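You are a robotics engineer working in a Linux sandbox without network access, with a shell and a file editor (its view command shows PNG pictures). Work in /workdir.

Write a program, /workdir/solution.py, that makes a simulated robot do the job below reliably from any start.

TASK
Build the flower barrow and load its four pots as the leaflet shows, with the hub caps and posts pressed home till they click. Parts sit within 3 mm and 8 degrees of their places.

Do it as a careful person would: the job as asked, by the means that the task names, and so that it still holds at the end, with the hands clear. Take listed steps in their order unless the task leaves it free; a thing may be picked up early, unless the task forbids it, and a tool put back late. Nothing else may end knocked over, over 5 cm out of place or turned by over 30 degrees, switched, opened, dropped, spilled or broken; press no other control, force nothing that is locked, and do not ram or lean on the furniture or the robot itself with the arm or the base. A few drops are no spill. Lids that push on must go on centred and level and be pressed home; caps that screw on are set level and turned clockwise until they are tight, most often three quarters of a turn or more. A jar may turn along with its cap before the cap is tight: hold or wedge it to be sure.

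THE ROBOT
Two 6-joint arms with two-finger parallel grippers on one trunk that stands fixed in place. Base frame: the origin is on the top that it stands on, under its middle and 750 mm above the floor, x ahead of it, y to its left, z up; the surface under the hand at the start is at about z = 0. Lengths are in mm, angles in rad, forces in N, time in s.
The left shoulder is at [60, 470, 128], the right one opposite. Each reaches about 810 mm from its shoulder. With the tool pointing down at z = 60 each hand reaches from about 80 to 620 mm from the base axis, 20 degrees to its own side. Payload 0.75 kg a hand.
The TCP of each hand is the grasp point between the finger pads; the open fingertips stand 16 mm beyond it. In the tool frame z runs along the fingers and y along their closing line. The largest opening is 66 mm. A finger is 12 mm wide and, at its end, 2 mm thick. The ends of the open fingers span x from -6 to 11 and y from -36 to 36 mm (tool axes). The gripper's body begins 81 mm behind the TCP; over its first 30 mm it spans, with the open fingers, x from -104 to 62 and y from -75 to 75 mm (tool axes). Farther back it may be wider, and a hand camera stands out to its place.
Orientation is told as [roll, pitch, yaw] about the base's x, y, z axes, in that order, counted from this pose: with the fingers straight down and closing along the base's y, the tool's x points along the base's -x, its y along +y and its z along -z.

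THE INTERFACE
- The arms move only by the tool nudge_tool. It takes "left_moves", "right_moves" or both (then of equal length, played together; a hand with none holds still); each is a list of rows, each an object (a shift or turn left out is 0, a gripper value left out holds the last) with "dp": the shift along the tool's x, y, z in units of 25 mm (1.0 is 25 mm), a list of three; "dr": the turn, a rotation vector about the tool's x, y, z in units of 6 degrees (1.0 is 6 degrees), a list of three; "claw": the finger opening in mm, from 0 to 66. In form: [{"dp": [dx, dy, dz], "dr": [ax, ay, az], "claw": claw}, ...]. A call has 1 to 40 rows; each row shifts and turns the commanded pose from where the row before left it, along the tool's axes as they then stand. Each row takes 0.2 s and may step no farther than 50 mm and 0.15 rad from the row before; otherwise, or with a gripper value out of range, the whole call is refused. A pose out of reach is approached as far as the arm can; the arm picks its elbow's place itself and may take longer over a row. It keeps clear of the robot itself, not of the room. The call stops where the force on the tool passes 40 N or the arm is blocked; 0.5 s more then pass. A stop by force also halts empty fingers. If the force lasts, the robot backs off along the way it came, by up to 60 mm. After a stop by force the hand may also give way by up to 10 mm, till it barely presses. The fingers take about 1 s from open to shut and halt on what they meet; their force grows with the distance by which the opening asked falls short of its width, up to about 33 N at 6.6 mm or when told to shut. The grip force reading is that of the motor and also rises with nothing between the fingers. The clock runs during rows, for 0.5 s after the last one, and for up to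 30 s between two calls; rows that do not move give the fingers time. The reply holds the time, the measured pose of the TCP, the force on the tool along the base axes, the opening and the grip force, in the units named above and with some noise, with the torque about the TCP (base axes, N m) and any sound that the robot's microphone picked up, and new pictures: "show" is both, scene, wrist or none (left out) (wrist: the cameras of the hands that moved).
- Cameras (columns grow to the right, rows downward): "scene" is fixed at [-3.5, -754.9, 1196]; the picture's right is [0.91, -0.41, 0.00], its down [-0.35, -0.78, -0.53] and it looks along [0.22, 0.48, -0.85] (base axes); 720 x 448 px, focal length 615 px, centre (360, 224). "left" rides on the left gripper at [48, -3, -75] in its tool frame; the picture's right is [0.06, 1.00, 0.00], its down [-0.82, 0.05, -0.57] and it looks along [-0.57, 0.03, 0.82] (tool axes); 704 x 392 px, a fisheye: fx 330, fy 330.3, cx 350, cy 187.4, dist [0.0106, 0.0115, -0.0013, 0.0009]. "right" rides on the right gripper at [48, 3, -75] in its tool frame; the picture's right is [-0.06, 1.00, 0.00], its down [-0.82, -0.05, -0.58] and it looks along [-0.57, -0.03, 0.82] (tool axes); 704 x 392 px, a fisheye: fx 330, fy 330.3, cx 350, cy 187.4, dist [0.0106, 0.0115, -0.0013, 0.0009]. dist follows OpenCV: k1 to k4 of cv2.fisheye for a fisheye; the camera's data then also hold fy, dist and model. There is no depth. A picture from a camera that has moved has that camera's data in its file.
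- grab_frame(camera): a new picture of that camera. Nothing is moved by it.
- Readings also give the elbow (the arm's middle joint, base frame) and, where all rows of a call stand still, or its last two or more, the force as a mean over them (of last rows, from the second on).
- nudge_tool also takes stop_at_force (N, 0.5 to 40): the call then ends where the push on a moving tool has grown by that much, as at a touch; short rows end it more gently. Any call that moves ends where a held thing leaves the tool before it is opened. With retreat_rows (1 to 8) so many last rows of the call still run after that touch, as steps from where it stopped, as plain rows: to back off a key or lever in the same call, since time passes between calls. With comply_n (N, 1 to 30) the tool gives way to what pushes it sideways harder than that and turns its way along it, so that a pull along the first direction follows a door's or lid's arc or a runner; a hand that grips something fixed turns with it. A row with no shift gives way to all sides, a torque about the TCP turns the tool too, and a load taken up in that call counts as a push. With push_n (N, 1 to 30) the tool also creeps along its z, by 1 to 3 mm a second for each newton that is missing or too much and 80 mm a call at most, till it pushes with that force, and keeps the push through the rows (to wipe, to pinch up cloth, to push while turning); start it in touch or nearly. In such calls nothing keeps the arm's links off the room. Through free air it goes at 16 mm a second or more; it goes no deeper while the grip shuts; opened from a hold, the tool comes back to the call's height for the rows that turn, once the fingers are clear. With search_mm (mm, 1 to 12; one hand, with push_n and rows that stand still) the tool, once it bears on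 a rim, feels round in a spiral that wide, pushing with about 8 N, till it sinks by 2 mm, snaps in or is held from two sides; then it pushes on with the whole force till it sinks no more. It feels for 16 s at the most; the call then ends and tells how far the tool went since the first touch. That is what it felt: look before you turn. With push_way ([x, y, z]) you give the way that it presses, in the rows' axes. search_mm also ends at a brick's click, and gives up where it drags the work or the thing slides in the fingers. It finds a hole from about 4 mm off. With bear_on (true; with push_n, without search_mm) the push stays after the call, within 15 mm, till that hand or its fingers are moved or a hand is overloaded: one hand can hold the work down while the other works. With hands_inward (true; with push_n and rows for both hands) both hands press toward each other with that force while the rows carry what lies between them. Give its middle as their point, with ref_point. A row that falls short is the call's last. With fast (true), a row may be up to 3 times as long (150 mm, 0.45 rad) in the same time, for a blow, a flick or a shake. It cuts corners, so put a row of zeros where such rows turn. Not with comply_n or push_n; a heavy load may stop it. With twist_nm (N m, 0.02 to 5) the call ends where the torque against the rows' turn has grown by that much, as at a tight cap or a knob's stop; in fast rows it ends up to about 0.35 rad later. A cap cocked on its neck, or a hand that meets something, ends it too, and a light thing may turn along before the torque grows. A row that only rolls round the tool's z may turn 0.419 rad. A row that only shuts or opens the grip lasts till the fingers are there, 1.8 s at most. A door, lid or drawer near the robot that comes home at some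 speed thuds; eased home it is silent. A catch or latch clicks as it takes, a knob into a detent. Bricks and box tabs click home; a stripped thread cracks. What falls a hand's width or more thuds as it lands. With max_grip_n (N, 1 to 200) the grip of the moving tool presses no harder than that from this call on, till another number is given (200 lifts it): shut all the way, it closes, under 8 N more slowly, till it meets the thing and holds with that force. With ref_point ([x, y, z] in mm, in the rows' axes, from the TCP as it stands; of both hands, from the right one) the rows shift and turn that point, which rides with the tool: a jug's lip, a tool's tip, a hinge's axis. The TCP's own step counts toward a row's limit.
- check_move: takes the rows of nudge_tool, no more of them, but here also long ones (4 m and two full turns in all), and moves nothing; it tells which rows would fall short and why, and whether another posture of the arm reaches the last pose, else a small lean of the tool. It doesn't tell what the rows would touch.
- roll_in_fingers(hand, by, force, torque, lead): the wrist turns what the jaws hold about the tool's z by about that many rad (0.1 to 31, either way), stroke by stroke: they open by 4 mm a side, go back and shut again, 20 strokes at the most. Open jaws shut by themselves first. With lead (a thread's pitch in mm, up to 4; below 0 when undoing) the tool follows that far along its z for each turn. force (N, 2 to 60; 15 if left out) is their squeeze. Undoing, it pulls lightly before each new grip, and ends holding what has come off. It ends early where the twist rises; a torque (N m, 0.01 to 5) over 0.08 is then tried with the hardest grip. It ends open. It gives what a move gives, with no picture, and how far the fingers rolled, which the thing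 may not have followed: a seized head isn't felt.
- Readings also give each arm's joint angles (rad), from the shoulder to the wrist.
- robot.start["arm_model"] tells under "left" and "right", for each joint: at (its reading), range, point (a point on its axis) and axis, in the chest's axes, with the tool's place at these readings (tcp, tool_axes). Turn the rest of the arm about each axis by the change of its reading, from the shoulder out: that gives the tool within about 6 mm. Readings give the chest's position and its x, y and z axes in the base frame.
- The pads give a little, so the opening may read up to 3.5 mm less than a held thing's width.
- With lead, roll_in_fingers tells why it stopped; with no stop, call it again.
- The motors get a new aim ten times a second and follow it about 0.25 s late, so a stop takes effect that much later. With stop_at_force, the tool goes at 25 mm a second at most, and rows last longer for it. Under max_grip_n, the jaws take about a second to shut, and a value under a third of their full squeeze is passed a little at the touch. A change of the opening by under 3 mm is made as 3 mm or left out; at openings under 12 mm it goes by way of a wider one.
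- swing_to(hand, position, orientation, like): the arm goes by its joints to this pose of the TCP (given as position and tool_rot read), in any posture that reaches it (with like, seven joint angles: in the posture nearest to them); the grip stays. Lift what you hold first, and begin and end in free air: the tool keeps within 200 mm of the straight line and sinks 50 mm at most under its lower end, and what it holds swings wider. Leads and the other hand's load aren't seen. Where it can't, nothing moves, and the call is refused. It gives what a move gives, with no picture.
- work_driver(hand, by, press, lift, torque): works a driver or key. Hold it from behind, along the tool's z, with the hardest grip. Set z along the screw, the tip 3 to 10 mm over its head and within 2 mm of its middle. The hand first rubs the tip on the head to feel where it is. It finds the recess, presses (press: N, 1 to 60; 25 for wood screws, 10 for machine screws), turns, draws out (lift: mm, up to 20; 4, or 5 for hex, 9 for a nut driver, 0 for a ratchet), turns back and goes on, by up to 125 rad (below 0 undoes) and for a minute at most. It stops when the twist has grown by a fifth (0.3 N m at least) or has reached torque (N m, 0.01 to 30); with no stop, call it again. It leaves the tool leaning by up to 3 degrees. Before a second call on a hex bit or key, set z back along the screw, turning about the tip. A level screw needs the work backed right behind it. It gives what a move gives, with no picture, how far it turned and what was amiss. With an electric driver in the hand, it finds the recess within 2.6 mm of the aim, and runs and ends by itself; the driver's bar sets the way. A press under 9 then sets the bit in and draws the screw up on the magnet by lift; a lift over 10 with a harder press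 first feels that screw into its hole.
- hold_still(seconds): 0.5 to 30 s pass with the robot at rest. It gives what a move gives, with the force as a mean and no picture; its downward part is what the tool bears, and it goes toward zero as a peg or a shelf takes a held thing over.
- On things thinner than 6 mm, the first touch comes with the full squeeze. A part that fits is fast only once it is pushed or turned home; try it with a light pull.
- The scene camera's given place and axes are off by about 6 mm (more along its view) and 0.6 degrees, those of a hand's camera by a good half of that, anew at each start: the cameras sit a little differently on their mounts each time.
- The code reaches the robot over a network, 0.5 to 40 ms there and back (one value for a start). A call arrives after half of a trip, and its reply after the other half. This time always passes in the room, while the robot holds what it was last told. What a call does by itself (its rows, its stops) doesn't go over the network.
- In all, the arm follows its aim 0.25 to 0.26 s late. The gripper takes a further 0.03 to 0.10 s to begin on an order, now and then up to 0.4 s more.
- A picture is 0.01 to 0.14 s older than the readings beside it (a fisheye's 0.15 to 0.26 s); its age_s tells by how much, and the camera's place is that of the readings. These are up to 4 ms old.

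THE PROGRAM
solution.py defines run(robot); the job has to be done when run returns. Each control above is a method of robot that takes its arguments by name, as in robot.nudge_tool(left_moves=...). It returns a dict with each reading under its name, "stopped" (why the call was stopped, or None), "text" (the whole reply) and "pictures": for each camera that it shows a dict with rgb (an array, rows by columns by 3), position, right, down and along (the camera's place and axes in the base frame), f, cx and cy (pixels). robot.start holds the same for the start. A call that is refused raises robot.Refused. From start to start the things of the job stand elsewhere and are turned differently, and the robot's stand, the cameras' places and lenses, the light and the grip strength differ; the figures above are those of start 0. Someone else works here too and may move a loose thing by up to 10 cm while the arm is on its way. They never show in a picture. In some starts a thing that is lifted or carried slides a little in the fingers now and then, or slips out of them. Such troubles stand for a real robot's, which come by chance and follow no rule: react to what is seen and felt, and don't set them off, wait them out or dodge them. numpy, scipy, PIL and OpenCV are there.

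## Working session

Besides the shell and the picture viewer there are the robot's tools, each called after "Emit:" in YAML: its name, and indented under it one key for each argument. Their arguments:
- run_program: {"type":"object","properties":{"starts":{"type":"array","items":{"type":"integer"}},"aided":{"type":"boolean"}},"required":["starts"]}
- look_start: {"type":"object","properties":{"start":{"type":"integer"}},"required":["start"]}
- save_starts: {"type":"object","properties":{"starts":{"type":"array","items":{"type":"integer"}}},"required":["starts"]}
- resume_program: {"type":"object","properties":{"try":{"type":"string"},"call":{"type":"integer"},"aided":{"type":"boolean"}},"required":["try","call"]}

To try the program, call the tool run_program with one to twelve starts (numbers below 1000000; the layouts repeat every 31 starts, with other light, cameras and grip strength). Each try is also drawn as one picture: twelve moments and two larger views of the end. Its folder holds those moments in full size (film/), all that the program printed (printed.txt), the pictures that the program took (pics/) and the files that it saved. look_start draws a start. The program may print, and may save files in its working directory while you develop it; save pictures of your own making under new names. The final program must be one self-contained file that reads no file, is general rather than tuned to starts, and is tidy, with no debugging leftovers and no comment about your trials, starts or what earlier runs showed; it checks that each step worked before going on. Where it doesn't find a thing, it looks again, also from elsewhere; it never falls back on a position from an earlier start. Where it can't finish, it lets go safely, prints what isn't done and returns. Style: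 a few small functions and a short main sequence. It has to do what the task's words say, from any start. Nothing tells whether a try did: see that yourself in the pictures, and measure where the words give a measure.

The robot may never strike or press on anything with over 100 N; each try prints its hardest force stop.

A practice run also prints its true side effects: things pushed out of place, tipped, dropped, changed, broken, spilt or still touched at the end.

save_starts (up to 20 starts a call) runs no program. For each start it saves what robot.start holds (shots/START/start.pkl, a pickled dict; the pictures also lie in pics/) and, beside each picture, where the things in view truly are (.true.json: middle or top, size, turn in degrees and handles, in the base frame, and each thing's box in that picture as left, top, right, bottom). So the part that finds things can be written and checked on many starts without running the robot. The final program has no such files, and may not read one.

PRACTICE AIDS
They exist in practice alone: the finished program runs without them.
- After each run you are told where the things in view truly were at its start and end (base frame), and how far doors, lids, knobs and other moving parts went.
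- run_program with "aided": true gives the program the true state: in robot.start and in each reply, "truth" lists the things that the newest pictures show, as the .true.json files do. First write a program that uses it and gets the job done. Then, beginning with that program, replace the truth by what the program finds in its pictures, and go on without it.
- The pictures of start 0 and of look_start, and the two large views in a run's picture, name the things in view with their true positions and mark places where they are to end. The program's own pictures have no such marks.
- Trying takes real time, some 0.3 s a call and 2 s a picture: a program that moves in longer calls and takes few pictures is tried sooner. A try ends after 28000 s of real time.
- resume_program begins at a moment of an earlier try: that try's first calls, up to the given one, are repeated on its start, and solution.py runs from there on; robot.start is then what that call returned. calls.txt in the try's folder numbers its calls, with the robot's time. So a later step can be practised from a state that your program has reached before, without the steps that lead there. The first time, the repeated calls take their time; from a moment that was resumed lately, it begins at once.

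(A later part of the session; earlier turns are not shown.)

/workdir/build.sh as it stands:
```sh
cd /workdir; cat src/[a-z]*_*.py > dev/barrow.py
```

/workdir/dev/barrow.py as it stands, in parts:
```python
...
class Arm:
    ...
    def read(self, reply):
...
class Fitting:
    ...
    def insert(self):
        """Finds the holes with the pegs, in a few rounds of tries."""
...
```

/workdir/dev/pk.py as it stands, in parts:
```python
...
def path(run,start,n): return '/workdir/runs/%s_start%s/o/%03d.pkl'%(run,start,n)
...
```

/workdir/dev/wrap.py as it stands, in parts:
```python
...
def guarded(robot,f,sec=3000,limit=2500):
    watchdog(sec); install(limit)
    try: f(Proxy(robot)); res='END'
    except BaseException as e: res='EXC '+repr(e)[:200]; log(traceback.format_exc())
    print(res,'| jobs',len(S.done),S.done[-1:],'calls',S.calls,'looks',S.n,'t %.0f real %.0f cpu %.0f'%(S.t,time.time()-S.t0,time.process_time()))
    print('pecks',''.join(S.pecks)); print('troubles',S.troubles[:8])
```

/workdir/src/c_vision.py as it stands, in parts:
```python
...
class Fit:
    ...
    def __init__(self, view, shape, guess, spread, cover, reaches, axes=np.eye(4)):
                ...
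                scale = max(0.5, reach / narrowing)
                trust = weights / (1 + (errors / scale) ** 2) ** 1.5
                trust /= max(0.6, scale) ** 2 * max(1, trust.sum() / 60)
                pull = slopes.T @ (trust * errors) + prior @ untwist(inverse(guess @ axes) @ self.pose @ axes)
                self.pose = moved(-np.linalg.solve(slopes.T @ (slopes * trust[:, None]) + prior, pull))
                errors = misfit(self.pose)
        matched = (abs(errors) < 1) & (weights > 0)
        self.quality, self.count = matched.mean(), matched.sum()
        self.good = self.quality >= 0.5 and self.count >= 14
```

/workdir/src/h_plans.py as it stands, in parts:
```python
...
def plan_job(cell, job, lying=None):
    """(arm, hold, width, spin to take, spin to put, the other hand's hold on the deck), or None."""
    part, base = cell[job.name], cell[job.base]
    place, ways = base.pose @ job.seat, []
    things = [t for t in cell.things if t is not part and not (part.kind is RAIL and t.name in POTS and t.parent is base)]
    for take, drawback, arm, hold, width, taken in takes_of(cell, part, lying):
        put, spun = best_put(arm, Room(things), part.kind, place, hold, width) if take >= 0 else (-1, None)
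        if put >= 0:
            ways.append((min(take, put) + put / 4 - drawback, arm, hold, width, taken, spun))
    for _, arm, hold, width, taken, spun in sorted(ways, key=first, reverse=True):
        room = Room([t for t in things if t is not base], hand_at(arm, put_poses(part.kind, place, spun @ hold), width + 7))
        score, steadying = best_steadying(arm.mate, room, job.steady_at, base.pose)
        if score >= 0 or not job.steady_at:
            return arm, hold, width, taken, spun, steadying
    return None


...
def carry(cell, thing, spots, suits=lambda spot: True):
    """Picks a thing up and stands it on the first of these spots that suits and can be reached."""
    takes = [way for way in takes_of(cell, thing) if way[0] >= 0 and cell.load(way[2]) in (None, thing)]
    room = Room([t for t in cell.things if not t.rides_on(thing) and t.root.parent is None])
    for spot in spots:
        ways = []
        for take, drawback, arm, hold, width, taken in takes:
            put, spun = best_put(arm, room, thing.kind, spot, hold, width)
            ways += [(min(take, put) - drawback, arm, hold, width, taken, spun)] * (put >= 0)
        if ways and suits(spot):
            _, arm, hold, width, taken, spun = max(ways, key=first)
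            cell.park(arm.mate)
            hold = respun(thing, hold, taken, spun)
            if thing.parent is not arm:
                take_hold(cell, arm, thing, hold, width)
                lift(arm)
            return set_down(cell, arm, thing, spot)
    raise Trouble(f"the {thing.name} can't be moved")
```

```bash
cd /workdir && cat > dev/ed.py <<'E'
def sub(f,a,b,n=1):
    f='/workdir/'+f if not f.startswith('/') else f
    s=open(f).read(); assert a in s,(f,a); open(f,'w').write(s.replace(a,b,n))
def between(f,a,b,new):
    f='/workdir/'+f; s=open(f).read(); i=s.index(a); j=s.index(b,i+1) if b else len(s); open(f,'w').write(s[:i]+new+s[j:])
E
cd dev; python - <<'E'
from ed import *
sub('src/h_plans.py',"            ways += [(min(take, put) - drawback, arm, hold, width, taken, spun)] * (put >= 0)\n","            if put >= 0:\n                ways.append((min(take, put) - drawback, arm, hold, width, taken, spun))\n")
sub('src/c_vision.py',"self.good = self.quality >= 0.5 and self.count >= 14","self.good = bool(self.quality >= 0.5 and self.count >= 14)")
E
sh ../build.sh; (timeout 560 python dry.py 0 1 2 3 4 5 6 7 8 9 10 11 12 13 14 15 > /tmp/a.txt 2>&1 & timeout 560 python dry.py 16 17 18 19 20 21 22 23 24 25 26 27 28 29 30 > /tmp/b.txt 2>&1; wait); cat /tmp/a.txt /tmp/b.txt
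```

```text
0 59s OK L:body ->(230,-10,-30) R:cap1 ->(170,-240,-150) L:cap1 L:sign
1 16s OK R:body ->(210,10,0) L:cap1 L:sign
2 26s OK R:yellowpot ->(120,-215,0) R:body ->(250,-10,165) R:cap2 ->(270,-240,0) L:cap2 L:sign
3 22s FAIL the awning can't be moved @do_job>make_way>carry L:cap2 L:bluepot L:post2
4 16s OK R:body ->(230,-10,0) L:cap1 L:sign
5 19s OK R:bluepot ->(420,-290,0) R:cap1 ->(195,-340,0) R:body ->(170,-30,105) L:sign
6 20s OK R:cap1 ->(345,-415,0) R:body ->(230,10,0) R:cap1 ->(270,-190,0) L:cap1 L:sign
7 21s OK R:body ->(190,10,150) L:cap2 L:sign
8 24s OK R:cap1 ->(195,-215,0) L:cap1 L:sign
9 39s OK L:body ->(210,-10,-14) R:cap1 ->(270,-240,0) L:cap1 L:sign
10 16s OK L:cap1 L:sign
11 17s OK R:body ->(230,10,165) L:cap2 L:bluepot L:sign
12 19s OK R:bluepot ->(345,-240,0) L:body ->(270,10,0) R:cap1 ->(245,-240,180) L:cap1 L:whitepot L:sign
13 17s OK L:body ->(210,10,-14) R:cap1 ->(270,-240,-150) L:cap1 L:sign
14 17s OK R:yellowpot ->(295,-265,0) L:body ->(230,10,0) L:cap1 L:sign
15 30s FAIL there is no way to fit the awning @do_job R:cap2 ->(170,-265,0) L:cap2 L:post2
16 16s OK L:body ->(250,10,0) L:cap1 L:sign
17 15s OK R:purplepot ->(220,-340,0) R:body ->(230,10,0) L:cap1 L:sign
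18 18s OK R:bluepot ->(320,-340,0) R:body ->(250,10,165) L:cap2 L:sign
19 30s OK R:awning ->(120,-165,0) R:cap2 ->(320,-215,0) L:cap2 L:sign
20 22s OK R:awning ->(345,-340,90) L:body ->(230,30,-14) R:cap1 ->(245,-215,0) L:cap1 L:sign
21 18s OK L:body ->(250,-10,165) L:cap2 L:sign
22 20s OK R:bluepot ->(270,-265,0) R:purplepot ->(295,-165,0) L:body ->(210,-10,-14) R:cap1 ->(195,-215,180) L:cap1 L:sign
23 18s OK R:bluepot ->(320,-240,0) L:body ->(230,-10,-30) L:cap1 L:sign
24 18s OK R:bluepot ->(495,-440,0) R:body ->(270,-30,180) L:cap2 R:sign
25 19s OK L:body ->(230,10,0) L:cap1 L:sign
26 17s OK R:yellowpot ->(145,-315,0) R:body ->(230,-10,180) L:cap2 L:bluepot L:sign
27 71s FAIL the cap 2 can't be moved @do_job>make_way>carry R:cap2 ->(245,-265,0) R:body ->(230,30,-165) R:cap1
28 47s FAIL there is no way to fit the awning @do_job R:cap1 ->(245,-240,180) L:cap1 L:post2
29 24s FAIL the awning can't be moved @do_job>make_way>carry L:cap1 L:post2
30 16s OK L:body ->(210,-10,-14) L:cap1 L:sign
```

```bash
cd /workdir && cat > solution.py <<'E'
import sys; sys.path.insert(0,'/workdir/dev')
import wrap, barrow as B
def run(robot): wrap.guarded(robot,B.run,2400,1000)
E
```

```text
(no output)
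```

Emit:
run_program:
  starts: [31,32,33,35,36,38,41,43,45,50,52,55]
  aided: true

```text
start 31: the program ran to its end; ended at 758 s after 291 calls; force stops 0; side effects: none; picture: runs/012_start31/film.png
truly, at the start (base frame, mm): barrow body middle [295.0, 32.0, 27.0], turned 60.0 degrees; pink wheel middle [322.0, 354.0, 37.0], turned -81.0 degrees; picket rail middle [178.0, 290.0, 28.0], turned -81.0 degrees; pink wheel middle [336.0, 269.0, 37.0], turned -81.0 degrees; picket rail middle [222.0, 297.0, 28.0], turned -81.0 degrees; white flower pot middle [552.0, -317.0, 25.0], turned -94.0 degrees; blue flower pot middle [259.0, -207.0, 25.0], turned -89.0 degrees; yellow flower pot middle [336.0, -190.0, 25.0], turned 88.0 degrees; purple flower pot middle [204.0, -441.0, 25.0], turned -74.0 degrees; striped awning middle [446.0, -295.0, 12.0], turned -97.0 degrees; shop sign middle [285.0, 254.0, 28.0], turned -81.0 degrees; hub cap middle [301.0, -273.0, 8.0], turned -86.0 degrees; awning post middle [268.0, 360.0, 74.0], turned -81.0 degrees; hub cap middle [237.0, -272.0, 8.0], turned 31.0 degrees; awning post middle [276.0, 306.0, 74.0], turned -81.0 degrees; drilled block middle [252.0, 302.0, 10.0], turned -81.0 degrees
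truly, at the end (base frame, mm): barrow body middle [204.0, -27.0, 27.0], turned -180.0 degrees; pink wheel middle [208.0, 82.0, 12.0], turned -72.0 degrees; picket rail middle [177.0, 290.0, 28.0], turned -81.0 degrees; pink wheel middle [195.0, 69.0, 4.0], turned -38.0 degrees; picket rail middle [222.0, 297.0, 28.0], turned -81.0 degrees; white flower pot middle [552.0, -317.0, 25.0], turned -94.0 degrees; blue flower pot middle [259.0, -207.0, 25.0], turned -89.0 degrees; yellow flower pot middle [336.0, -190.0, 25.0], turned 88.0 degrees; purple flower pot middle [204.0, -441.0, 25.0], turned -74.0 degrees; striped awning middle [446.0, -295.0, 12.0], turned -97.0 degrees; hub cap middle [301.0, -273.0, 8.0], turned -86.0 degrees; awning post middle [267.0, 360.0, 74.0], turned -81.0 degrees; hub cap middle [237.0, -272.0, 8.0], turned 31.0 degrees; drilled block middle [251.0, 302.0, 10.0], turned -81.0 degrees; flower barrow leaflet middle [618.0, 2.0, 133.0], turned -86.0 degrees
EXC Trouble("the wheel 1 isn't where it was") | jobs 0 [] calls 291 looks 76 t 758 real 1865 cpu 168
pecks w-w+w+
troubles ["127:wheel 1 isn't home", "203:wheel 1 isn't home", '232:e is no way to fit the wheel 1', '261:e is no way to fit the wheel 1', "274:wheel 1 isn't where it was", "291:wheel 1 isn't where it was"]

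start 32: the program ran to its end; ended at 742 s after 264 calls; force stops 1, the hardest at 42 N; side effects: barrow hub is still touched; picture: runs/012_start32/film.png
truly, at the start (base frame, mm): barrow body middle [353.0, 11.0, 27.0], turned 132.0 degrees; pink wheel middle [391.0, 317.0, 37.0], turned -78.0 degrees; picket rail middle [249.0, 247.0, 28.0], turned -78.0 degrees; pink wheel middle [408.0, 233.0, 37.0], turned -78.0 degrees; picket rail middle [293.0, 256.0, 28.0], turned -78.0 degrees; white flower pot middle [416.0, -464.0, 25.0], turned -160.0 degrees; blue flower pot middle [201.0, -404.0, 25.0], turned 80.0 degrees; yellow flower pot middle [235.0, -318.0, 25.0], turned -172.0 degrees; purple flower pot middle [254.0, -247.0, 25.0], turned 85.0 degrees; striped awning middle [418.0, -325.0, 12.0], turned -15.0 degrees; shop sign middle [358.0, 216.0, 28.0], turned -78.0 degrees; hub cap middle [178.0, 164.0, 8.0], turned 112.0 degrees; awning post middle [336.0, 321.0, 74.0], turned -78.0 degrees; hub cap middle [178.0, -162.0, 8.0], turned 137.0 degrees; awning post middle [347.0, 267.0, 74.0], turned -78.0 degrees; drilled block middle [323.0, 262.0, 10.0], turned -78.0 degrees
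truly, at the end (base frame, mm): barrow body middle [279.0, -27.0, 27.0], turned -60.0 degrees; pink wheel middle [193.0, 11.0, 30.0], turned -60.0 degrees; picket rail middle [248.0, 246.0, 28.0], turned -78.0 degrees; pink wheel middle [291.0, 67.0, 29.0], turned 120.0 degrees; picket rail middle [292.0, 255.0, 28.0], turned -78.0 degrees; white flower pot middle [416.0, -464.0, 25.0], turned -160.0 degrees; blue flower pot middle [201.0, -404.0, 25.0], turned 80.0 degrees; yellow flower pot middle [235.0, -318.0, 25.0], turned -172.0 degrees; purple flower pot middle [254.0, -247.0, 25.0], turned 85.0 degrees; striped awning middle [418.0, -325.0, 12.0], turned -15.0 degrees; shop sign middle [357.0, 215.0, 28.0], turned -78.0 degrees; hub cap middle [244.0, 422.0, 276.0], turned 101.0 degrees; awning post middle [335.0, 320.0, 74.0], turned -78.0 degrees; hub cap middle [178.0, -162.0, 8.0], turned 137.0 degrees; awning post middle [346.0, 266.0, 74.0], turned -78.0 degrees; little flower pot middle [325.0, 555.0, 19.0], turned -90.0 degrees
EXC Trouble('there is no way to fit the cap 1') | jobs 2 ['wheel 2'] calls 264 looks 60 t 742 real 1975 cpu 177
pecks w+w+c-c-c+
troubles ['211:left arm was stopped in row 5 (left hand): the force on ', '238:e is no way to fit the cap 1', '246:e is no way to fit the cap 1', '252:e is no way to fit the cap 1', '258:e is no way to fit the cap 1', '264:e is no way to fit the cap 1']

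start 33: the program ran to its end; ended at 1037 s after 374 calls; force stops 0; side effects: none; picture: runs/012_start33/film.png
truly, at the start (base frame, mm): barrow body middle [334.0, -77.0, 27.0], turned -73.0 degrees; pink wheel middle [318.0, 231.0, 37.0], turned -116.0 degrees; picket rail middle [163.0, 261.0, 28.0], turned -116.0 degrees; pink wheel middle [280.0, 154.0, 37.0], turned -116.0 degrees; picket rail middle [203.0, 242.0, 28.0], turned -116.0 degrees; white flower pot middle [237.0, -509.0, 25.0], turned -62.0 degrees; blue flower pot middle [126.0, -108.0, 25.0], turned -173.0 degrees; yellow flower pot middle [210.0, -19.0, 25.0], turned -166.0 degrees; purple flower pot middle [182.0, -305.0, 25.0], turned -29.0 degrees; striped awning middle [395.0, -370.0, 12.0], turned -90.0 degrees; shop sign middle [230.0, 171.0, 28.0], turned -116.0 degrees; hub cap middle [280.0, -388.0, 8.0], turned -132.0 degrees; awning post middle [277.0, 267.0, 74.0], turned -116.0 degrees; hub cap middle [110.0, -362.0, 8.0], turned -28.0 degrees; awning post middle [253.0, 218.0, 74.0], turned -116.0 degrees; drilled block middle [230.0, 229.0, 10.0], turned -116.0 degrees
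truly, at the end (base frame, mm): barrow body middle [233.0, 10.0, 27.0], turned 178.0 degrees; pink wheel middle [311.0, 63.0, 29.0], turned -2.0 degrees; picket rail middle [163.0, 261.0, 28.0], turned -116.0 degrees; pink wheel middle [307.0, -49.0, 29.0], turned -2.0 degrees; picket rail middle [203.0, 242.0, 28.0], turned -116.0 degrees; white flower pot middle [237.0, -509.0, 25.0], turned -62.0 degrees; blue flower pot middle [126.0, -108.0, 25.0], turned -173.0 degrees; yellow flower pot middle [119.0, -213.0, 25.0], turned -160.0 degrees; purple flower pot middle [182.0, -305.0, 25.0], turned -29.0 degrees; striped awning middle [395.0, -370.0, 12.0], turned -90.0 degrees; shop sign middle [230.0, 171.0, 28.0], turned -116.0 degrees; hub cap middle [306.0, -64.0, 30.0], turned 176.0 degrees; awning post middle [277.0, 267.0, 74.0], turned -116.0 degrees; hub cap middle [275.0, -270.0, 9.0], turned -179.0 degrees; awning post middle [253.0, 218.0, 74.0], turned -116.0 degrees; little flower pot middle [275.0, 455.0, 19.0], turned -90.0 degrees
EXC Trouble("the cap 1 isn't where it was") | jobs 2 ['wheel 2'] calls 374 looks 87 t 1036 real 2110 cpu 171
pecks w-w+w+w+c+
troubles ["147:wheel 1 isn't home", '250:e is no way to fit the cap 1', '260:e is no way to fit the cap 1', "317:cap 1 isn't home", "332:cap 1 can't be moved", "361:cap 1 isn't where it was", "374:cap 1 isn't where it was"]

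start 35: the program did not end by itself; ended at 193 s after 55 calls; force stops 0; side effects: none; picture: runs/012_start35/film.png
truly, at the start (base frame, mm): barrow body middle [343.0, -136.0, 27.0], turned -12.0 degrees; pink wheel middle [332.0, 252.0, 37.0], turned -94.0 degrees; picket rail middle [177.0, 222.0, 28.0], turned -94.0 degrees; pink wheel middle [327.0, 166.0, 37.0], turned -94.0 degrees; picket rail middle [222.0, 219.0, 28.0], turned -94.0 degrees; white flower pot middle [95.0, -90.0, 25.0], turned -125.0 degrees; blue flower pot middle [435.0, -411.0, 25.0], turned -92.0 degrees; yellow flower pot middle [446.0, -334.0, 25.0], turned 88.0 degrees; purple flower pot middle [112.0, -310.0, 25.0], turned 51.0 degrees; striped awning middle [349.0, -511.0, 12.0], turned -170.0 degrees; shop sign middle [273.0, 164.0, 28.0], turned -94.0 degrees; hub cap middle [174.0, -260.0, 8.0], turned 39.0 degrees; awning post middle [281.0, 270.0, 74.0], turned -94.0 degrees; hub cap middle [315.0, -291.0, 8.0], turned 106.0 degrees; awning post middle [277.0, 215.0, 74.0], turned -94.0 degrees; drilled block middle [252.0, 217.0, 10.0], turned -94.0 degrees
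truly, at the end (base frame, mm): barrow body middle [343.0, -136.0, 27.0], turned -12.0 degrees; pink wheel middle [332.0, 252.0, 37.0], turned -94.0 degrees; picket rail middle [177.0, 222.0, 28.0], turned -94.0 degrees; pink wheel middle [327.0, 166.0, 37.0], turned -94.0 degrees; picket rail middle [222.0, 219.0, 28.0], turned -94.0 degrees; white flower pot middle [95.0, -90.0, 25.0], turned -125.0 degrees; blue flower pot middle [435.0, -411.0, 25.0], turned -92.0 degrees; yellow flower pot middle [446.0, -334.0, 25.0], turned 88.0 degrees; purple flower pot middle [112.0, -310.0, 25.0], turned 51.0 degrees; striped awning middle [349.0, -511.0, 12.0], turned -170.0 degrees; shop sign middle [273.0, 164.0, 28.0], turned -94.0 degrees; hub cap middle [174.0, -260.0, 8.0], turned 39.0 degrees; awning post middle [281.0, 270.0, 74.0], turned -94.0 degrees; hub cap middle [315.0, -291.0, 8.0], turned 106.0 degrees; awning post middle [277.0, 215.0, 74.0], turned -94.0 degrees; drilled block middle [252.0, 217.0, 10.0], turned -94.0 degrees

start 36: the program ran to its end; ended at 678 s after 240 calls; force stops 0; side effects: none; picture: runs/012_start36/film.png
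truly, at the start (base frame, mm): barrow body middle [229.0, -165.0, 27.0], turned 0.0 degrees; pink wheel middle [418.0, 120.0, 37.0], turned -95.0 degrees; picket rail middle [262.0, 93.0, 28.0], turned -95.0 degrees; pink wheel middle [410.0, 34.0, 37.0], turned -95.0 degrees; picket rail middle [307.0, 89.0, 28.0], turned -95.0 degrees; white flower pot middle [220.0, -248.0, 25.0], turned -119.0 degrees; blue flower pot middle [281.0, -85.0, 25.0], turned 100.0 degrees; yellow flower pot middle [82.0, -291.0, 25.0], turned -122.0 degrees; purple flower pot middle [370.0, -70.0, 25.0], turned 82.0 degrees; striped awning middle [327.0, -416.0, 12.0], turned -79.0 degrees; shop sign middle [357.0, 32.0, 28.0], turned -95.0 degrees; hub cap middle [213.0, -64.0, 8.0], turned 89.0 degrees; awning post middle [366.0, 139.0, 74.0], turned -95.0 degrees; hub cap middle [225.0, -449.0, 8.0], turned -107.0 degrees; awning post middle [361.0, 84.0, 74.0], turned -95.0 degrees; pot house middle [375.0, 440.0, 27.0], turned -115.0 degrees
truly, at the end (base frame, mm): barrow body middle [217.0, -98.0, 27.0], turned -17.0 degrees; pink wheel middle [128.0, -130.0, 29.0], turned -17.0 degrees; picket rail middle [261.0, 93.0, 28.0], turned -95.0 degrees; pink wheel middle [161.0, -23.0, 29.0], turned 163.0 degrees; picket rail middle [306.0, 89.0, 28.0], turned -95.0 degrees; white flower pot middle [220.0, -248.0, 25.0], turned -119.0 degrees; blue flower pot middle [195.0, -343.0, 25.0], turned 73.0 degrees; yellow flower pot middle [82.0, -291.0, 25.0], turned -122.0 degrees; purple flower pot middle [420.0, -348.0, 25.0], turned 173.0 degrees; striped awning middle [327.0, -416.0, 12.0], turned -79.0 degrees; shop sign middle [356.0, 33.0, 28.0], turned -95.0 degrees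; hub cap middle [397.0, -247.0, 8.0], turned -169.0 degrees; awning post middle [365.0, 139.0, 74.0], turned -95.0 degrees; hub cap middle [225.0, -449.0, 8.0], turned -107.0 degrees; awning post middle [360.0, 84.0, 74.0], turned -95.0 degrees; little flower pot middle [275.0, 405.0, 19.0], turned -90.0 degrees
EXC Trouble("the cap 1 can't be moved") | jobs 2 ['wheel 2'] calls 240 looks 50 t 678 real 1918 cpu 279
pecks w+w+
troubles ["203:cap 1 can't be moved", "212:cap 1 can't be moved", '219:e is no way to fit the cap 1', '226:e is no way to fit the cap 1', '233:e is no way to fit the cap 1', "240:cap 1 can't be moved"]

start 38: the program did not end by itself; ended at 1143 s after 501 calls; force stops 0; side effects: barrow body is still touched; barrow hub is still touched; barrow hub does not stay where it was left; picture: runs/012_start38/film.png
truly, at the start (base frame, mm): barrow body middle [267.0, -83.0, 27.0], turned -97.0 degrees; pink wheel middle [316.0, 225.0, 37.0], turned -96.0 degrees; picket rail middle [160.0, 200.0, 28.0], turned -96.0 degrees; pink wheel middle [308.0, 140.0, 37.0], turned -96.0 degrees; picket rail middle [205.0, 196.0, 28.0], turned -96.0 degrees; white flower pot middle [161.0, -171.0, 25.0], turned -121.0 degrees; blue flower pot middle [184.0, -318.0, 25.0], turned -76.0 degrees; yellow flower pot middle [303.0, -378.0, 25.0], turned 105.0 degrees; purple flower pot middle [219.0, -474.0, 25.0], turned 80.0 degrees; striped awning middle [500.0, -339.0, 12.0], turned -94.0 degrees; shop sign middle [254.0, 139.0, 28.0], turned -96.0 degrees; hub cap middle [360.0, -464.0, 8.0], turned 96.0 degrees; awning post middle [265.0, 245.0, 74.0], turned -96.0 degrees; hub cap middle [252.0, -255.0, 8.0], turned -99.0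 degrees; awning post middle [260.0, 190.0, 74.0], turned -96.0 degrees; flower barrow leaflet middle [492.0, 41.0, 133.0], turned -87.0 degrees
truly, at the end (base frame, mm): barrow body middle [195.0, -42.0, 27.0], turned -150.0 degrees; pink wheel middle [233.0, 45.0, 29.0], turned -150.0 degrees; picket rail middle [160.0, 200.0, 28.0], turned -96.0 degrees; pink wheel middle [289.0, -53.0, 29.0], turned -150.0 degrees; picket rail middle [205.0, 196.0, 28.0], turned -96.0 degrees; white flower pot middle [161.0, -171.0, 25.0], turned -121.0 degrees; blue flower pot middle [184.0, -318.0, 25.0], turned -76.0 degrees; yellow flower pot middle [303.0, -378.0, 25.0], turned 105.0 degrees; purple flower pot middle [219.0, -474.0, 25.0], turned 80.0 degrees; striped awning middle [500.0, -339.0, 12.0], turned -94.0 degrees; shop sign middle [254.0, 139.0, 28.0], turned -96.0 degrees; hub cap middle [301.0, -73.0, 31.0], turned 27.0 degrees; awning post middle [265.0, 245.0, 74.0], turned -95.0 degrees; awning post middle [259.0, 191.0, 74.0], turned -95.0 degrees; drilled block middle [234.0, 193.0, 10.0], turned -96.0 degrees; flower barrow leaflet middle [492.0, 41.0, 133.0], turned -87.0 degrees
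WATCHDOG

start 41: the program ran to its end; ended at 911 s after 295 calls; force stops 0; side effects: none; picture: runs/012_start41/film.png
truly, at the start (base frame, mm): barrow body middle [267.0, 16.0, 27.0], turned -15.0 degrees; pink wheel middle [358.0, 231.0, 37.0], turned -125.0 degrees; picket rail middle [210.0, 287.0, 28.0], turned -125.0 degrees; pink wheel middle [309.0, 161.0, 37.0], turned -125.0 degrees; picket rail middle [247.0, 261.0, 28.0], turned -125.0 degrees; white flower pot middle [236.0, -330.0, 25.0], turned 47.0 degrees; blue flower pot middle [204.0, -254.0, 25.0], turned 62.0 degrees; yellow flower pot middle [100.0, -276.0, 25.0], turned 173.0 degrees; purple flower pot middle [376.0, -322.0, 25.0], turned -134.0 degrees; striped awning middle [481.0, -284.0, 12.0], turned -84.0 degrees; shop sign middle [262.0, 187.0, 28.0], turned -125.0 degrees; hub cap middle [296.0, -169.0, 8.0], turned 114.0 degrees; awning post middle [324.0, 274.0, 74.0], turned -125.0 degrees; hub cap middle [311.0, -102.0, 8.0], turned -149.0 degrees; awning post middle [292.0, 229.0, 74.0], turned -125.0 degrees; drilled block middle [272.0, 244.0, 10.0], turned -125.0 degrees
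truly, at the end (base frame, mm): barrow body middle [293.0, 286.0, 68.0], turned -128.0 degrees; pink wheel middle [359.0, 231.0, 37.0], turned -125.0 degrees; picket rail middle [210.0, 287.0, 28.0], turned -125.0 degrees; pink wheel middle [213.0, 448.0, 4.0], turned -79.0 degrees; picket rail middle [247.0, 261.0, 28.0], turned -125.0 degrees; white flower pot middle [236.0, -330.0, 25.0], turned 47.0 degrees; blue flower pot middle [204.0, -254.0, 25.0], turned 62.0 degrees; yellow flower pot middle [100.0, -276.0, 25.0], turned 173.0 degrees; purple flower pot middle [376.0, -322.0, 25.0], turned -134.0 degrees; striped awning middle [481.0, -284.0, 12.0], turned -84.0 degrees; shop sign middle [262.0, 187.0, 28.0], turned -125.0 degrees; hub cap middle [296.0, -169.0, 8.0], turned 114.0 degrees; awning post middle [274.0, 230.0, 26.0], turned -56.0 degrees; hub cap middle [311.0, -102.0, 8.0], turned -149.0 degrees; awning post middle [295.0, 223.0, 74.0], turned -126.0 degrees; drilled block middle [272.0, 244.0, 10.0], turned -125.0 degrees
EXC Trouble("the body can't be found") | jobs 0 [] calls 295 looks 99 t 911 real 1974 cpu 171
pecks w+
troubles ["97:wheel 1 isn't home", '126:left arm was stopped in row 6 (left hand): the arm was b', '151:left arm was stopped in row 8 (left hand): the arm was b', '171:left arm was stopped in row 13 (left hand): the held thi', "235:body can't be found", "295:body can't be found"]

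start 43: the program ran to its end; ended at 1144 s after 445 calls; force stops 0; side effects: none; picture: runs/012_start43/film.png
truly, at the start (base frame, mm): barrow body middle [182.0, 114.0, 27.0], turned 6.0 degrees; pink wheel middle [321.0, 337.0, 37.0], turned -87.0 degrees; picket rail middle [170.0, 289.0, 28.0], turned -87.0 degrees; pink wheel middle [325.0, 251.0, 37.0], turned -87.0 degrees; picket rail middle [215.0, 291.0, 28.0], turned -87.0 degrees; white flower pot middle [97.0, -21.0, 25.0], turned -113.0 degrees; blue flower pot middle [330.0, -24.0, 25.0], turned 64.0 degrees; yellow flower pot middle [200.0, -318.0, 25.0], turned -111.0 degrees; purple flower pot middle [300.0, -118.0, 25.0], turned 16.0 degrees; striped awning middle [414.0, -408.0, 12.0], turned -30.0 degrees; shop sign middle [273.0, 242.0, 28.0], turned -87.0 degrees; hub cap middle [155.0, -147.0, 8.0], turned 112.0 degrees; awning post middle [268.0, 349.0, 74.0], turned -87.0 degrees; hub cap middle [99.0, -174.0, 8.0], turned 53.0 degrees; awning post middle [270.0, 294.0, 74.0], turned -87.0 degrees; drilled block middle [245.0, 293.0, 10.0], turned -87.0 degrees
truly, at the end (base frame, mm): barrow body middle [289.0, 14.0, 27.0], turned 0.0 degrees; pink wheel middle [214.0, -44.0, 29.0], turned 0.0 degrees; picket rail middle [169.0, 289.0, 28.0], turned -88.0 degrees; pink wheel middle [213.0, 69.0, 29.0], turned -180.0 degrees; picket rail middle [208.0, 291.0, 31.0], turned -88.0 degrees; white flower pot middle [97.0, -21.0, 25.0], turned -113.0 degrees; blue flower pot middle [346.0, -236.0, 25.0], turned -42.0 degrees; yellow flower pot middle [200.0, -318.0, 25.0], turned -111.0 degrees; purple flower pot middle [300.0, -118.0, 25.0], turned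 16.0 degrees; striped awning middle [414.0, -408.0, 12.0], turned -30.0 degrees; shop sign middle [271.0, 242.0, 28.0], turned -87.0 degrees; hub cap middle [213.0, 83.0, 30.0], turned -176.0 degrees; awning post middle [266.0, 348.0, 74.0], turned -88.0 degrees; hub cap middle [99.0, -174.0, 8.0], turned 53.0 degrees; awning post middle [269.0, 294.0, 74.0], turned -88.0 degrees; drilled block middle [244.0, 292.0, 10.0], turned -88.0 degrees
EXC Trouble('there is no way to fit the cap 1') | jobs 2 ['wheel 2'] calls 445 looks 98 t 1144 real 2337 cpu 171
pecks w+w-w-w-w+c-c-c-c-c+
troubles ["210:wheel 2 isn't home", '247:e is no way to fit the cap 1', "354:cap 1 isn't home", "363:cap 1 can't be moved", "406:cap 1 isn't home", '436:e is no way to fit the cap 1', '445:e is no way to fit the cap 1']

start 45: the simulator could not run this start; take another

start 50: the program did not end by itself; ended at 1193 s after 486 calls; force stops 0; side effects: none; picture: runs/012_start50/film.png
truly, at the start (base frame, mm): barrow body middle [293.0, 2.0, 27.0], turned 169.0 degrees; pink wheel middle [355.0, 248.0, 37.0], turned -94.0 degrees; picket rail middle [200.0, 219.0, 28.0], turned -94.0 degrees; pink wheel middle [349.0, 162.0, 37.0], turned -94.0 degrees; picket rail middle [244.0, 216.0, 28.0], turned -94.0 degrees; white flower pot middle [90.0, -291.0, 25.0], turned -38.0 degrees; blue flower pot middle [331.0, -314.0, 25.0], turned 117.0 degrees; yellow flower pot middle [473.0, -201.0, 25.0], turned -177.0 degrees; purple flower pot middle [198.0, -365.0, 25.0], turned -113.0 degrees; striped awning middle [198.0, -110.0, 12.0], turned 179.0 degrees; shop sign middle [295.0, 160.0, 28.0], turned -94.0 degrees; hub cap middle [389.0, -280.0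, 8.0], turned -71.0 degrees; awning post middle [304.0, 266.0, 74.0], turned -94.0 degrees; hub cap middle [307.0, -507.0, 8.0], turned 117.0 degrees; awning post middle [299.0, 212.0, 74.0], turned -94.0 degrees; drilled block middle [274.0, 214.0, 10.0], turned -94.0 degrees
truly, at the end (base frame, mm): barrow body middle [286.0, -7.0, 27.0], turned 162.0 degrees; pink wheel middle [375.0, 24.0, 29.0], turned 162.0 degrees; picket rail middle [196.0, 219.0, 28.0], turned -93.0 degrees; pink wheel middle [341.0, -84.0, 29.0], turned 163.0 degrees; picket rail middle [241.0, 216.0, 28.0], turned -93.0 degrees; white flower pot middle [90.0, -291.0, 25.0], turned -38.0 degrees; blue flower pot middle [331.0, -314.0, 25.0], turned 117.0 degrees; yellow flower pot middle [473.0, -201.0, 25.0], turned -177.0 degrees; purple flower pot middle [198.0, -365.0, 25.0], turned -113.0 degrees; striped awning middle [125.0, -189.0, 12.0], turned 151.0 degrees; shop sign middle [293.0, 161.0, 28.0], turned -93.0 degrees; hub cap middle [337.0, -97.0, 30.0], turned 146.0 degrees; awning post middle [299.0, 268.0, 74.0], turned -94.0 degrees; hub cap middle [307.0, -507.0, 8.0], turned 117.0 degrees; awning post middle [296.0, 213.0, 74.0], turned -93.0 degrees; little flower pot middle [325.0, 505.0, 19.0], turned -90.0 degrees
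WATCHDOG

start 52: the program ran to its end; ended at 947 s after 340 calls; force stops 0; side effects: none; picture: runs/012_start52/film.png
truly, at the start (base frame, mm): barrow body middle [248.0, 4.0, 27.0], turned 32.0 degrees; pink wheel middle [329.0, 305.0, 37.0], turned -94.0 degrees; picket rail middle [174.0, 275.0, 28.0], turned -94.0 degrees; pink wheel middle [324.0, 219.0, 37.0], turned -94.0 degrees; picket rail middle [219.0, 272.0, 28.0], turned -94.0 degrees; white flower pot middle [423.0, -168.0, 25.0], turned 144.0 degrees; blue flower pot middle [238.0, -230.0, 25.0], turned -122.0 degrees; yellow flower pot middle [316.0, -337.0, 25.0], turned -23.0 degrees; purple flower pot middle [318.0, -194.0, 25.0], turned -96.0 degrees; striped awning middle [503.0, -363.0, 12.0], turned 176.0 degrees; shop sign middle [270.0, 216.0, 28.0], turned -94.0 degrees; hub cap middle [189.0, -384.0, 8.0], turned 111.0 degrees; awning post middle [277.0, 323.0, 74.0], turned -94.0 degrees; hub cap middle [40.0, -152.0, 8.0], turned 170.0 degrees; awning post middle [274.0, 268.0, 74.0], turned -94.0 degrees; flower barrow leaflet middle [599.0, 10.0, 133.0], turned -96.0 degrees
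truly, at the end (base frame, mm): barrow body middle [233.0, 4.0, 27.0], turned 171.0 degrees; pink wheel middle [317.0, 53.0, 29.0], turned -7.0 degrees; picket rail middle [173.0, 275.0, 28.0], turned -94.0 degrees; pink wheel middle [299.0, -64.0, 29.0], turned 171.0 degrees; picket rail middle [218.0, 272.0, 28.0], turned -94.0 degrees; white flower pot middle [423.0, -168.0, 25.0], turned 144.0 degrees; blue flower pot middle [238.0, -230.0, 25.0], turned -122.0 degrees; yellow flower pot middle [316.0, -337.0, 25.0], turned -23.0 degrees; purple flower pot middle [318.0, -194.0, 25.0], turned -96.0 degrees; striped awning middle [503.0, -363.0, 12.0], turned 176.0 degrees; hub cap middle [187.0, -385.0, 8.0], turned 112.0 degrees; awning post middle [277.0, 323.0, 74.0], turned -94.0 degrees; hub cap middle [40.0, -152.0, 8.0], turned 170.0 degrees; awning post middle [273.0, 268.0, 74.0], turned -94.0 degrees; little flower pot middle [325.0, 505.0, 19.0], turned -90.0 degrees; round stepping stone middle [245.0, 520.0, 9.0], turned -90.0 degrees
EXC Trouble("the fingers didn't close on the cap 1") | jobs 2 ['wheel 2'] calls 340 looks 66 t 947 real 1973 cpu 172
pecks w-w+w+w+
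troubles ['70:left arm was stopped in row 6 (left hand): the held thin', "149:wheel 1 isn't home", "260:fingers didn't close on the cap 1", "282:fingers didn't close on the cap 1", '291:e is no way to fit the cap 1', '299:e is no way to fit the cap 1', "319:fingers didn't close on the cap 1", "340:fingers didn't close on the cap 1"]

start 55: the program did not end by itself; ended at 1276 s after 518 calls; force stops 0; side effects: none; picture: runs/012_start55/film.png
truly, at the start (base frame, mm): barrow body middle [124.0, -59.0, 27.0], turned 95.0 degrees; pink wheel middle [303.0, 219.0, 37.0], turned -121.0 degrees; picket rail middle [151.0, 262.0, 28.0], turned -121.0 degrees; pink wheel middle [260.0, 145.0, 37.0], turned -121.0 degrees; picket rail middle [190.0, 239.0, 28.0], turned -121.0 degrees; white flower pot middle [16.0, -133.0, 25.0], turned 110.0 degrees; blue flower pot middle [333.0, -83.0, 25.0], turned 167.0 degrees; yellow flower pot middle [179.0, -294.0, 25.0], turned -94.0 degrees; purple flower pot middle [183.0, -380.0, 25.0], turned 61.0 degrees; striped awning middle [348.0, -286.0, 12.0], turned -92.0 degrees; shop sign middle [211.0, 166.0, 28.0], turned -121.0 degrees; hub cap middle [441.0, -362.0, 8.0], turned 43.0 degrees; awning post middle [265.0, 259.0, 74.0], turned -121.0 degrees; hub cap middle [221.0, -176.0, 8.0], turned 77.0 degrees; awning post middle [237.0, 211.0, 74.0], turned -121.0 degrees; flower barrow leaflet middle [535.0, -14.0, 133.0], turned -96.0 degrees
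truly, at the end (base frame, mm): barrow body middle [201.0, -32.0, 27.0], turned 180.0 degrees; pink wheel middle [278.0, 24.0, 29.0], turned -1.0 degrees; picket rail middle [151.0, 262.0, 28.0], turned -121.0 degrees; pink wheel middle [277.0, -89.0, 29.0], turned 179.0 degrees; picket rail middle [190.0, 239.0, 28.0], turned -121.0 degrees; white flower pot middle [16.0, -133.0, 25.0], turned 110.0 degrees; blue flower pot middle [485.0, -440.0, 25.0], turned 37.0 degrees; yellow flower pot middle [179.0, -294.0, 25.0], turned -94.0 degrees; purple flower pot middle [183.0, -380.0, 25.0], turned 61.0 degrees; striped awning middle [348.0, -286.0, 12.0], turned -92.0 degrees; shop sign middle [211.0, 166.0, 28.0], turned -121.0 degrees; hub cap middle [317.0, -54.0, 9.0], turned -166.0 degrees; awning post middle [265.0, 259.0, 74.0], turned -121.0 degrees; hub cap middle [221.0, -176.0, 8.0], turned 77.0 degrees; awning post middle [237.0, 211.0, 74.0], turned -121.0 degrees; little flower pot middle [275.0, 505.0, 19.0], turned -90.0 degrees
WATCHDOG
```

```bash
cd /workdir; tail -5 runs/012_start35/log.txt | cut -c1-200; cat runs/012_start35/printed.txt | tail; ls runs/012_start45 2>/dev/null; tail -3 runs/012_start45/log.txt; grep -h "=== JOB wheel 1" -m1 runs/012_start*/log.txt; nproc; free -m
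```

```text
  54  192.1       move r 9 to [ 347.6 -378.   181.7] err [-0.5 -0.5  2.5] rot [0.2 0.2 0.4] F [2.  0.7 1. ] w 66.0 
  55  193.0       LOOK #23 right
  55  193.0     detect yellow pot q 0.72 [ 440.7 -337.5   -0.6] on   [est-true [-5.3 -3.3 -0.6] yaw 50.0 tilt 0.5/0]
  55  193.0     -> found [ 440.7 -337.5   -0.6]  [est-true [-5.3 -3.3 -0.6] yaw 50.0 tilt 0.5/0]
  55  193.0   find purple pot
log.txt
o
pics
printed.txt
solution.py
  54  174.9     -> found [ 196.7 -187.7   -0.5]  [est-true [ 2.7 -1.7 -0.5] yaw -72.4 tilt 0.1/0]
  54  174.9 make_room
  54  174.9   carry yellow pot
  76  260.6 === JOB wheel 1 real 1347s cpu 128s
  73  264.0 === JOB wheel 1 real 1356s cpu 131s
  94  339.7 === JOB wheel 1 real 1424s cpu 133s
 123  340.8 === JOB wheel 1 real 1463s cpu 130s
  67  224.5 === JOB wheel 1 real 1348s cpu 129s
  56  227.3 === JOB wheel 1 real 1309s cpu 126s
  95  354.4 === JOB wheel 1 real 1435s cpu 131s
  74  266.3 === JOB wheel 1 real 1373s cpu 134s
  97  360.8 === JOB wheel 1 real 1430s cpu 149s
  94  356.1 === JOB wheel 1 real 1423s cpu 132s
2
               total        used        free      shared  buff/cache   available
Mem:            3984         355        3152          13         704        3629
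Swap:              0           0           0
```

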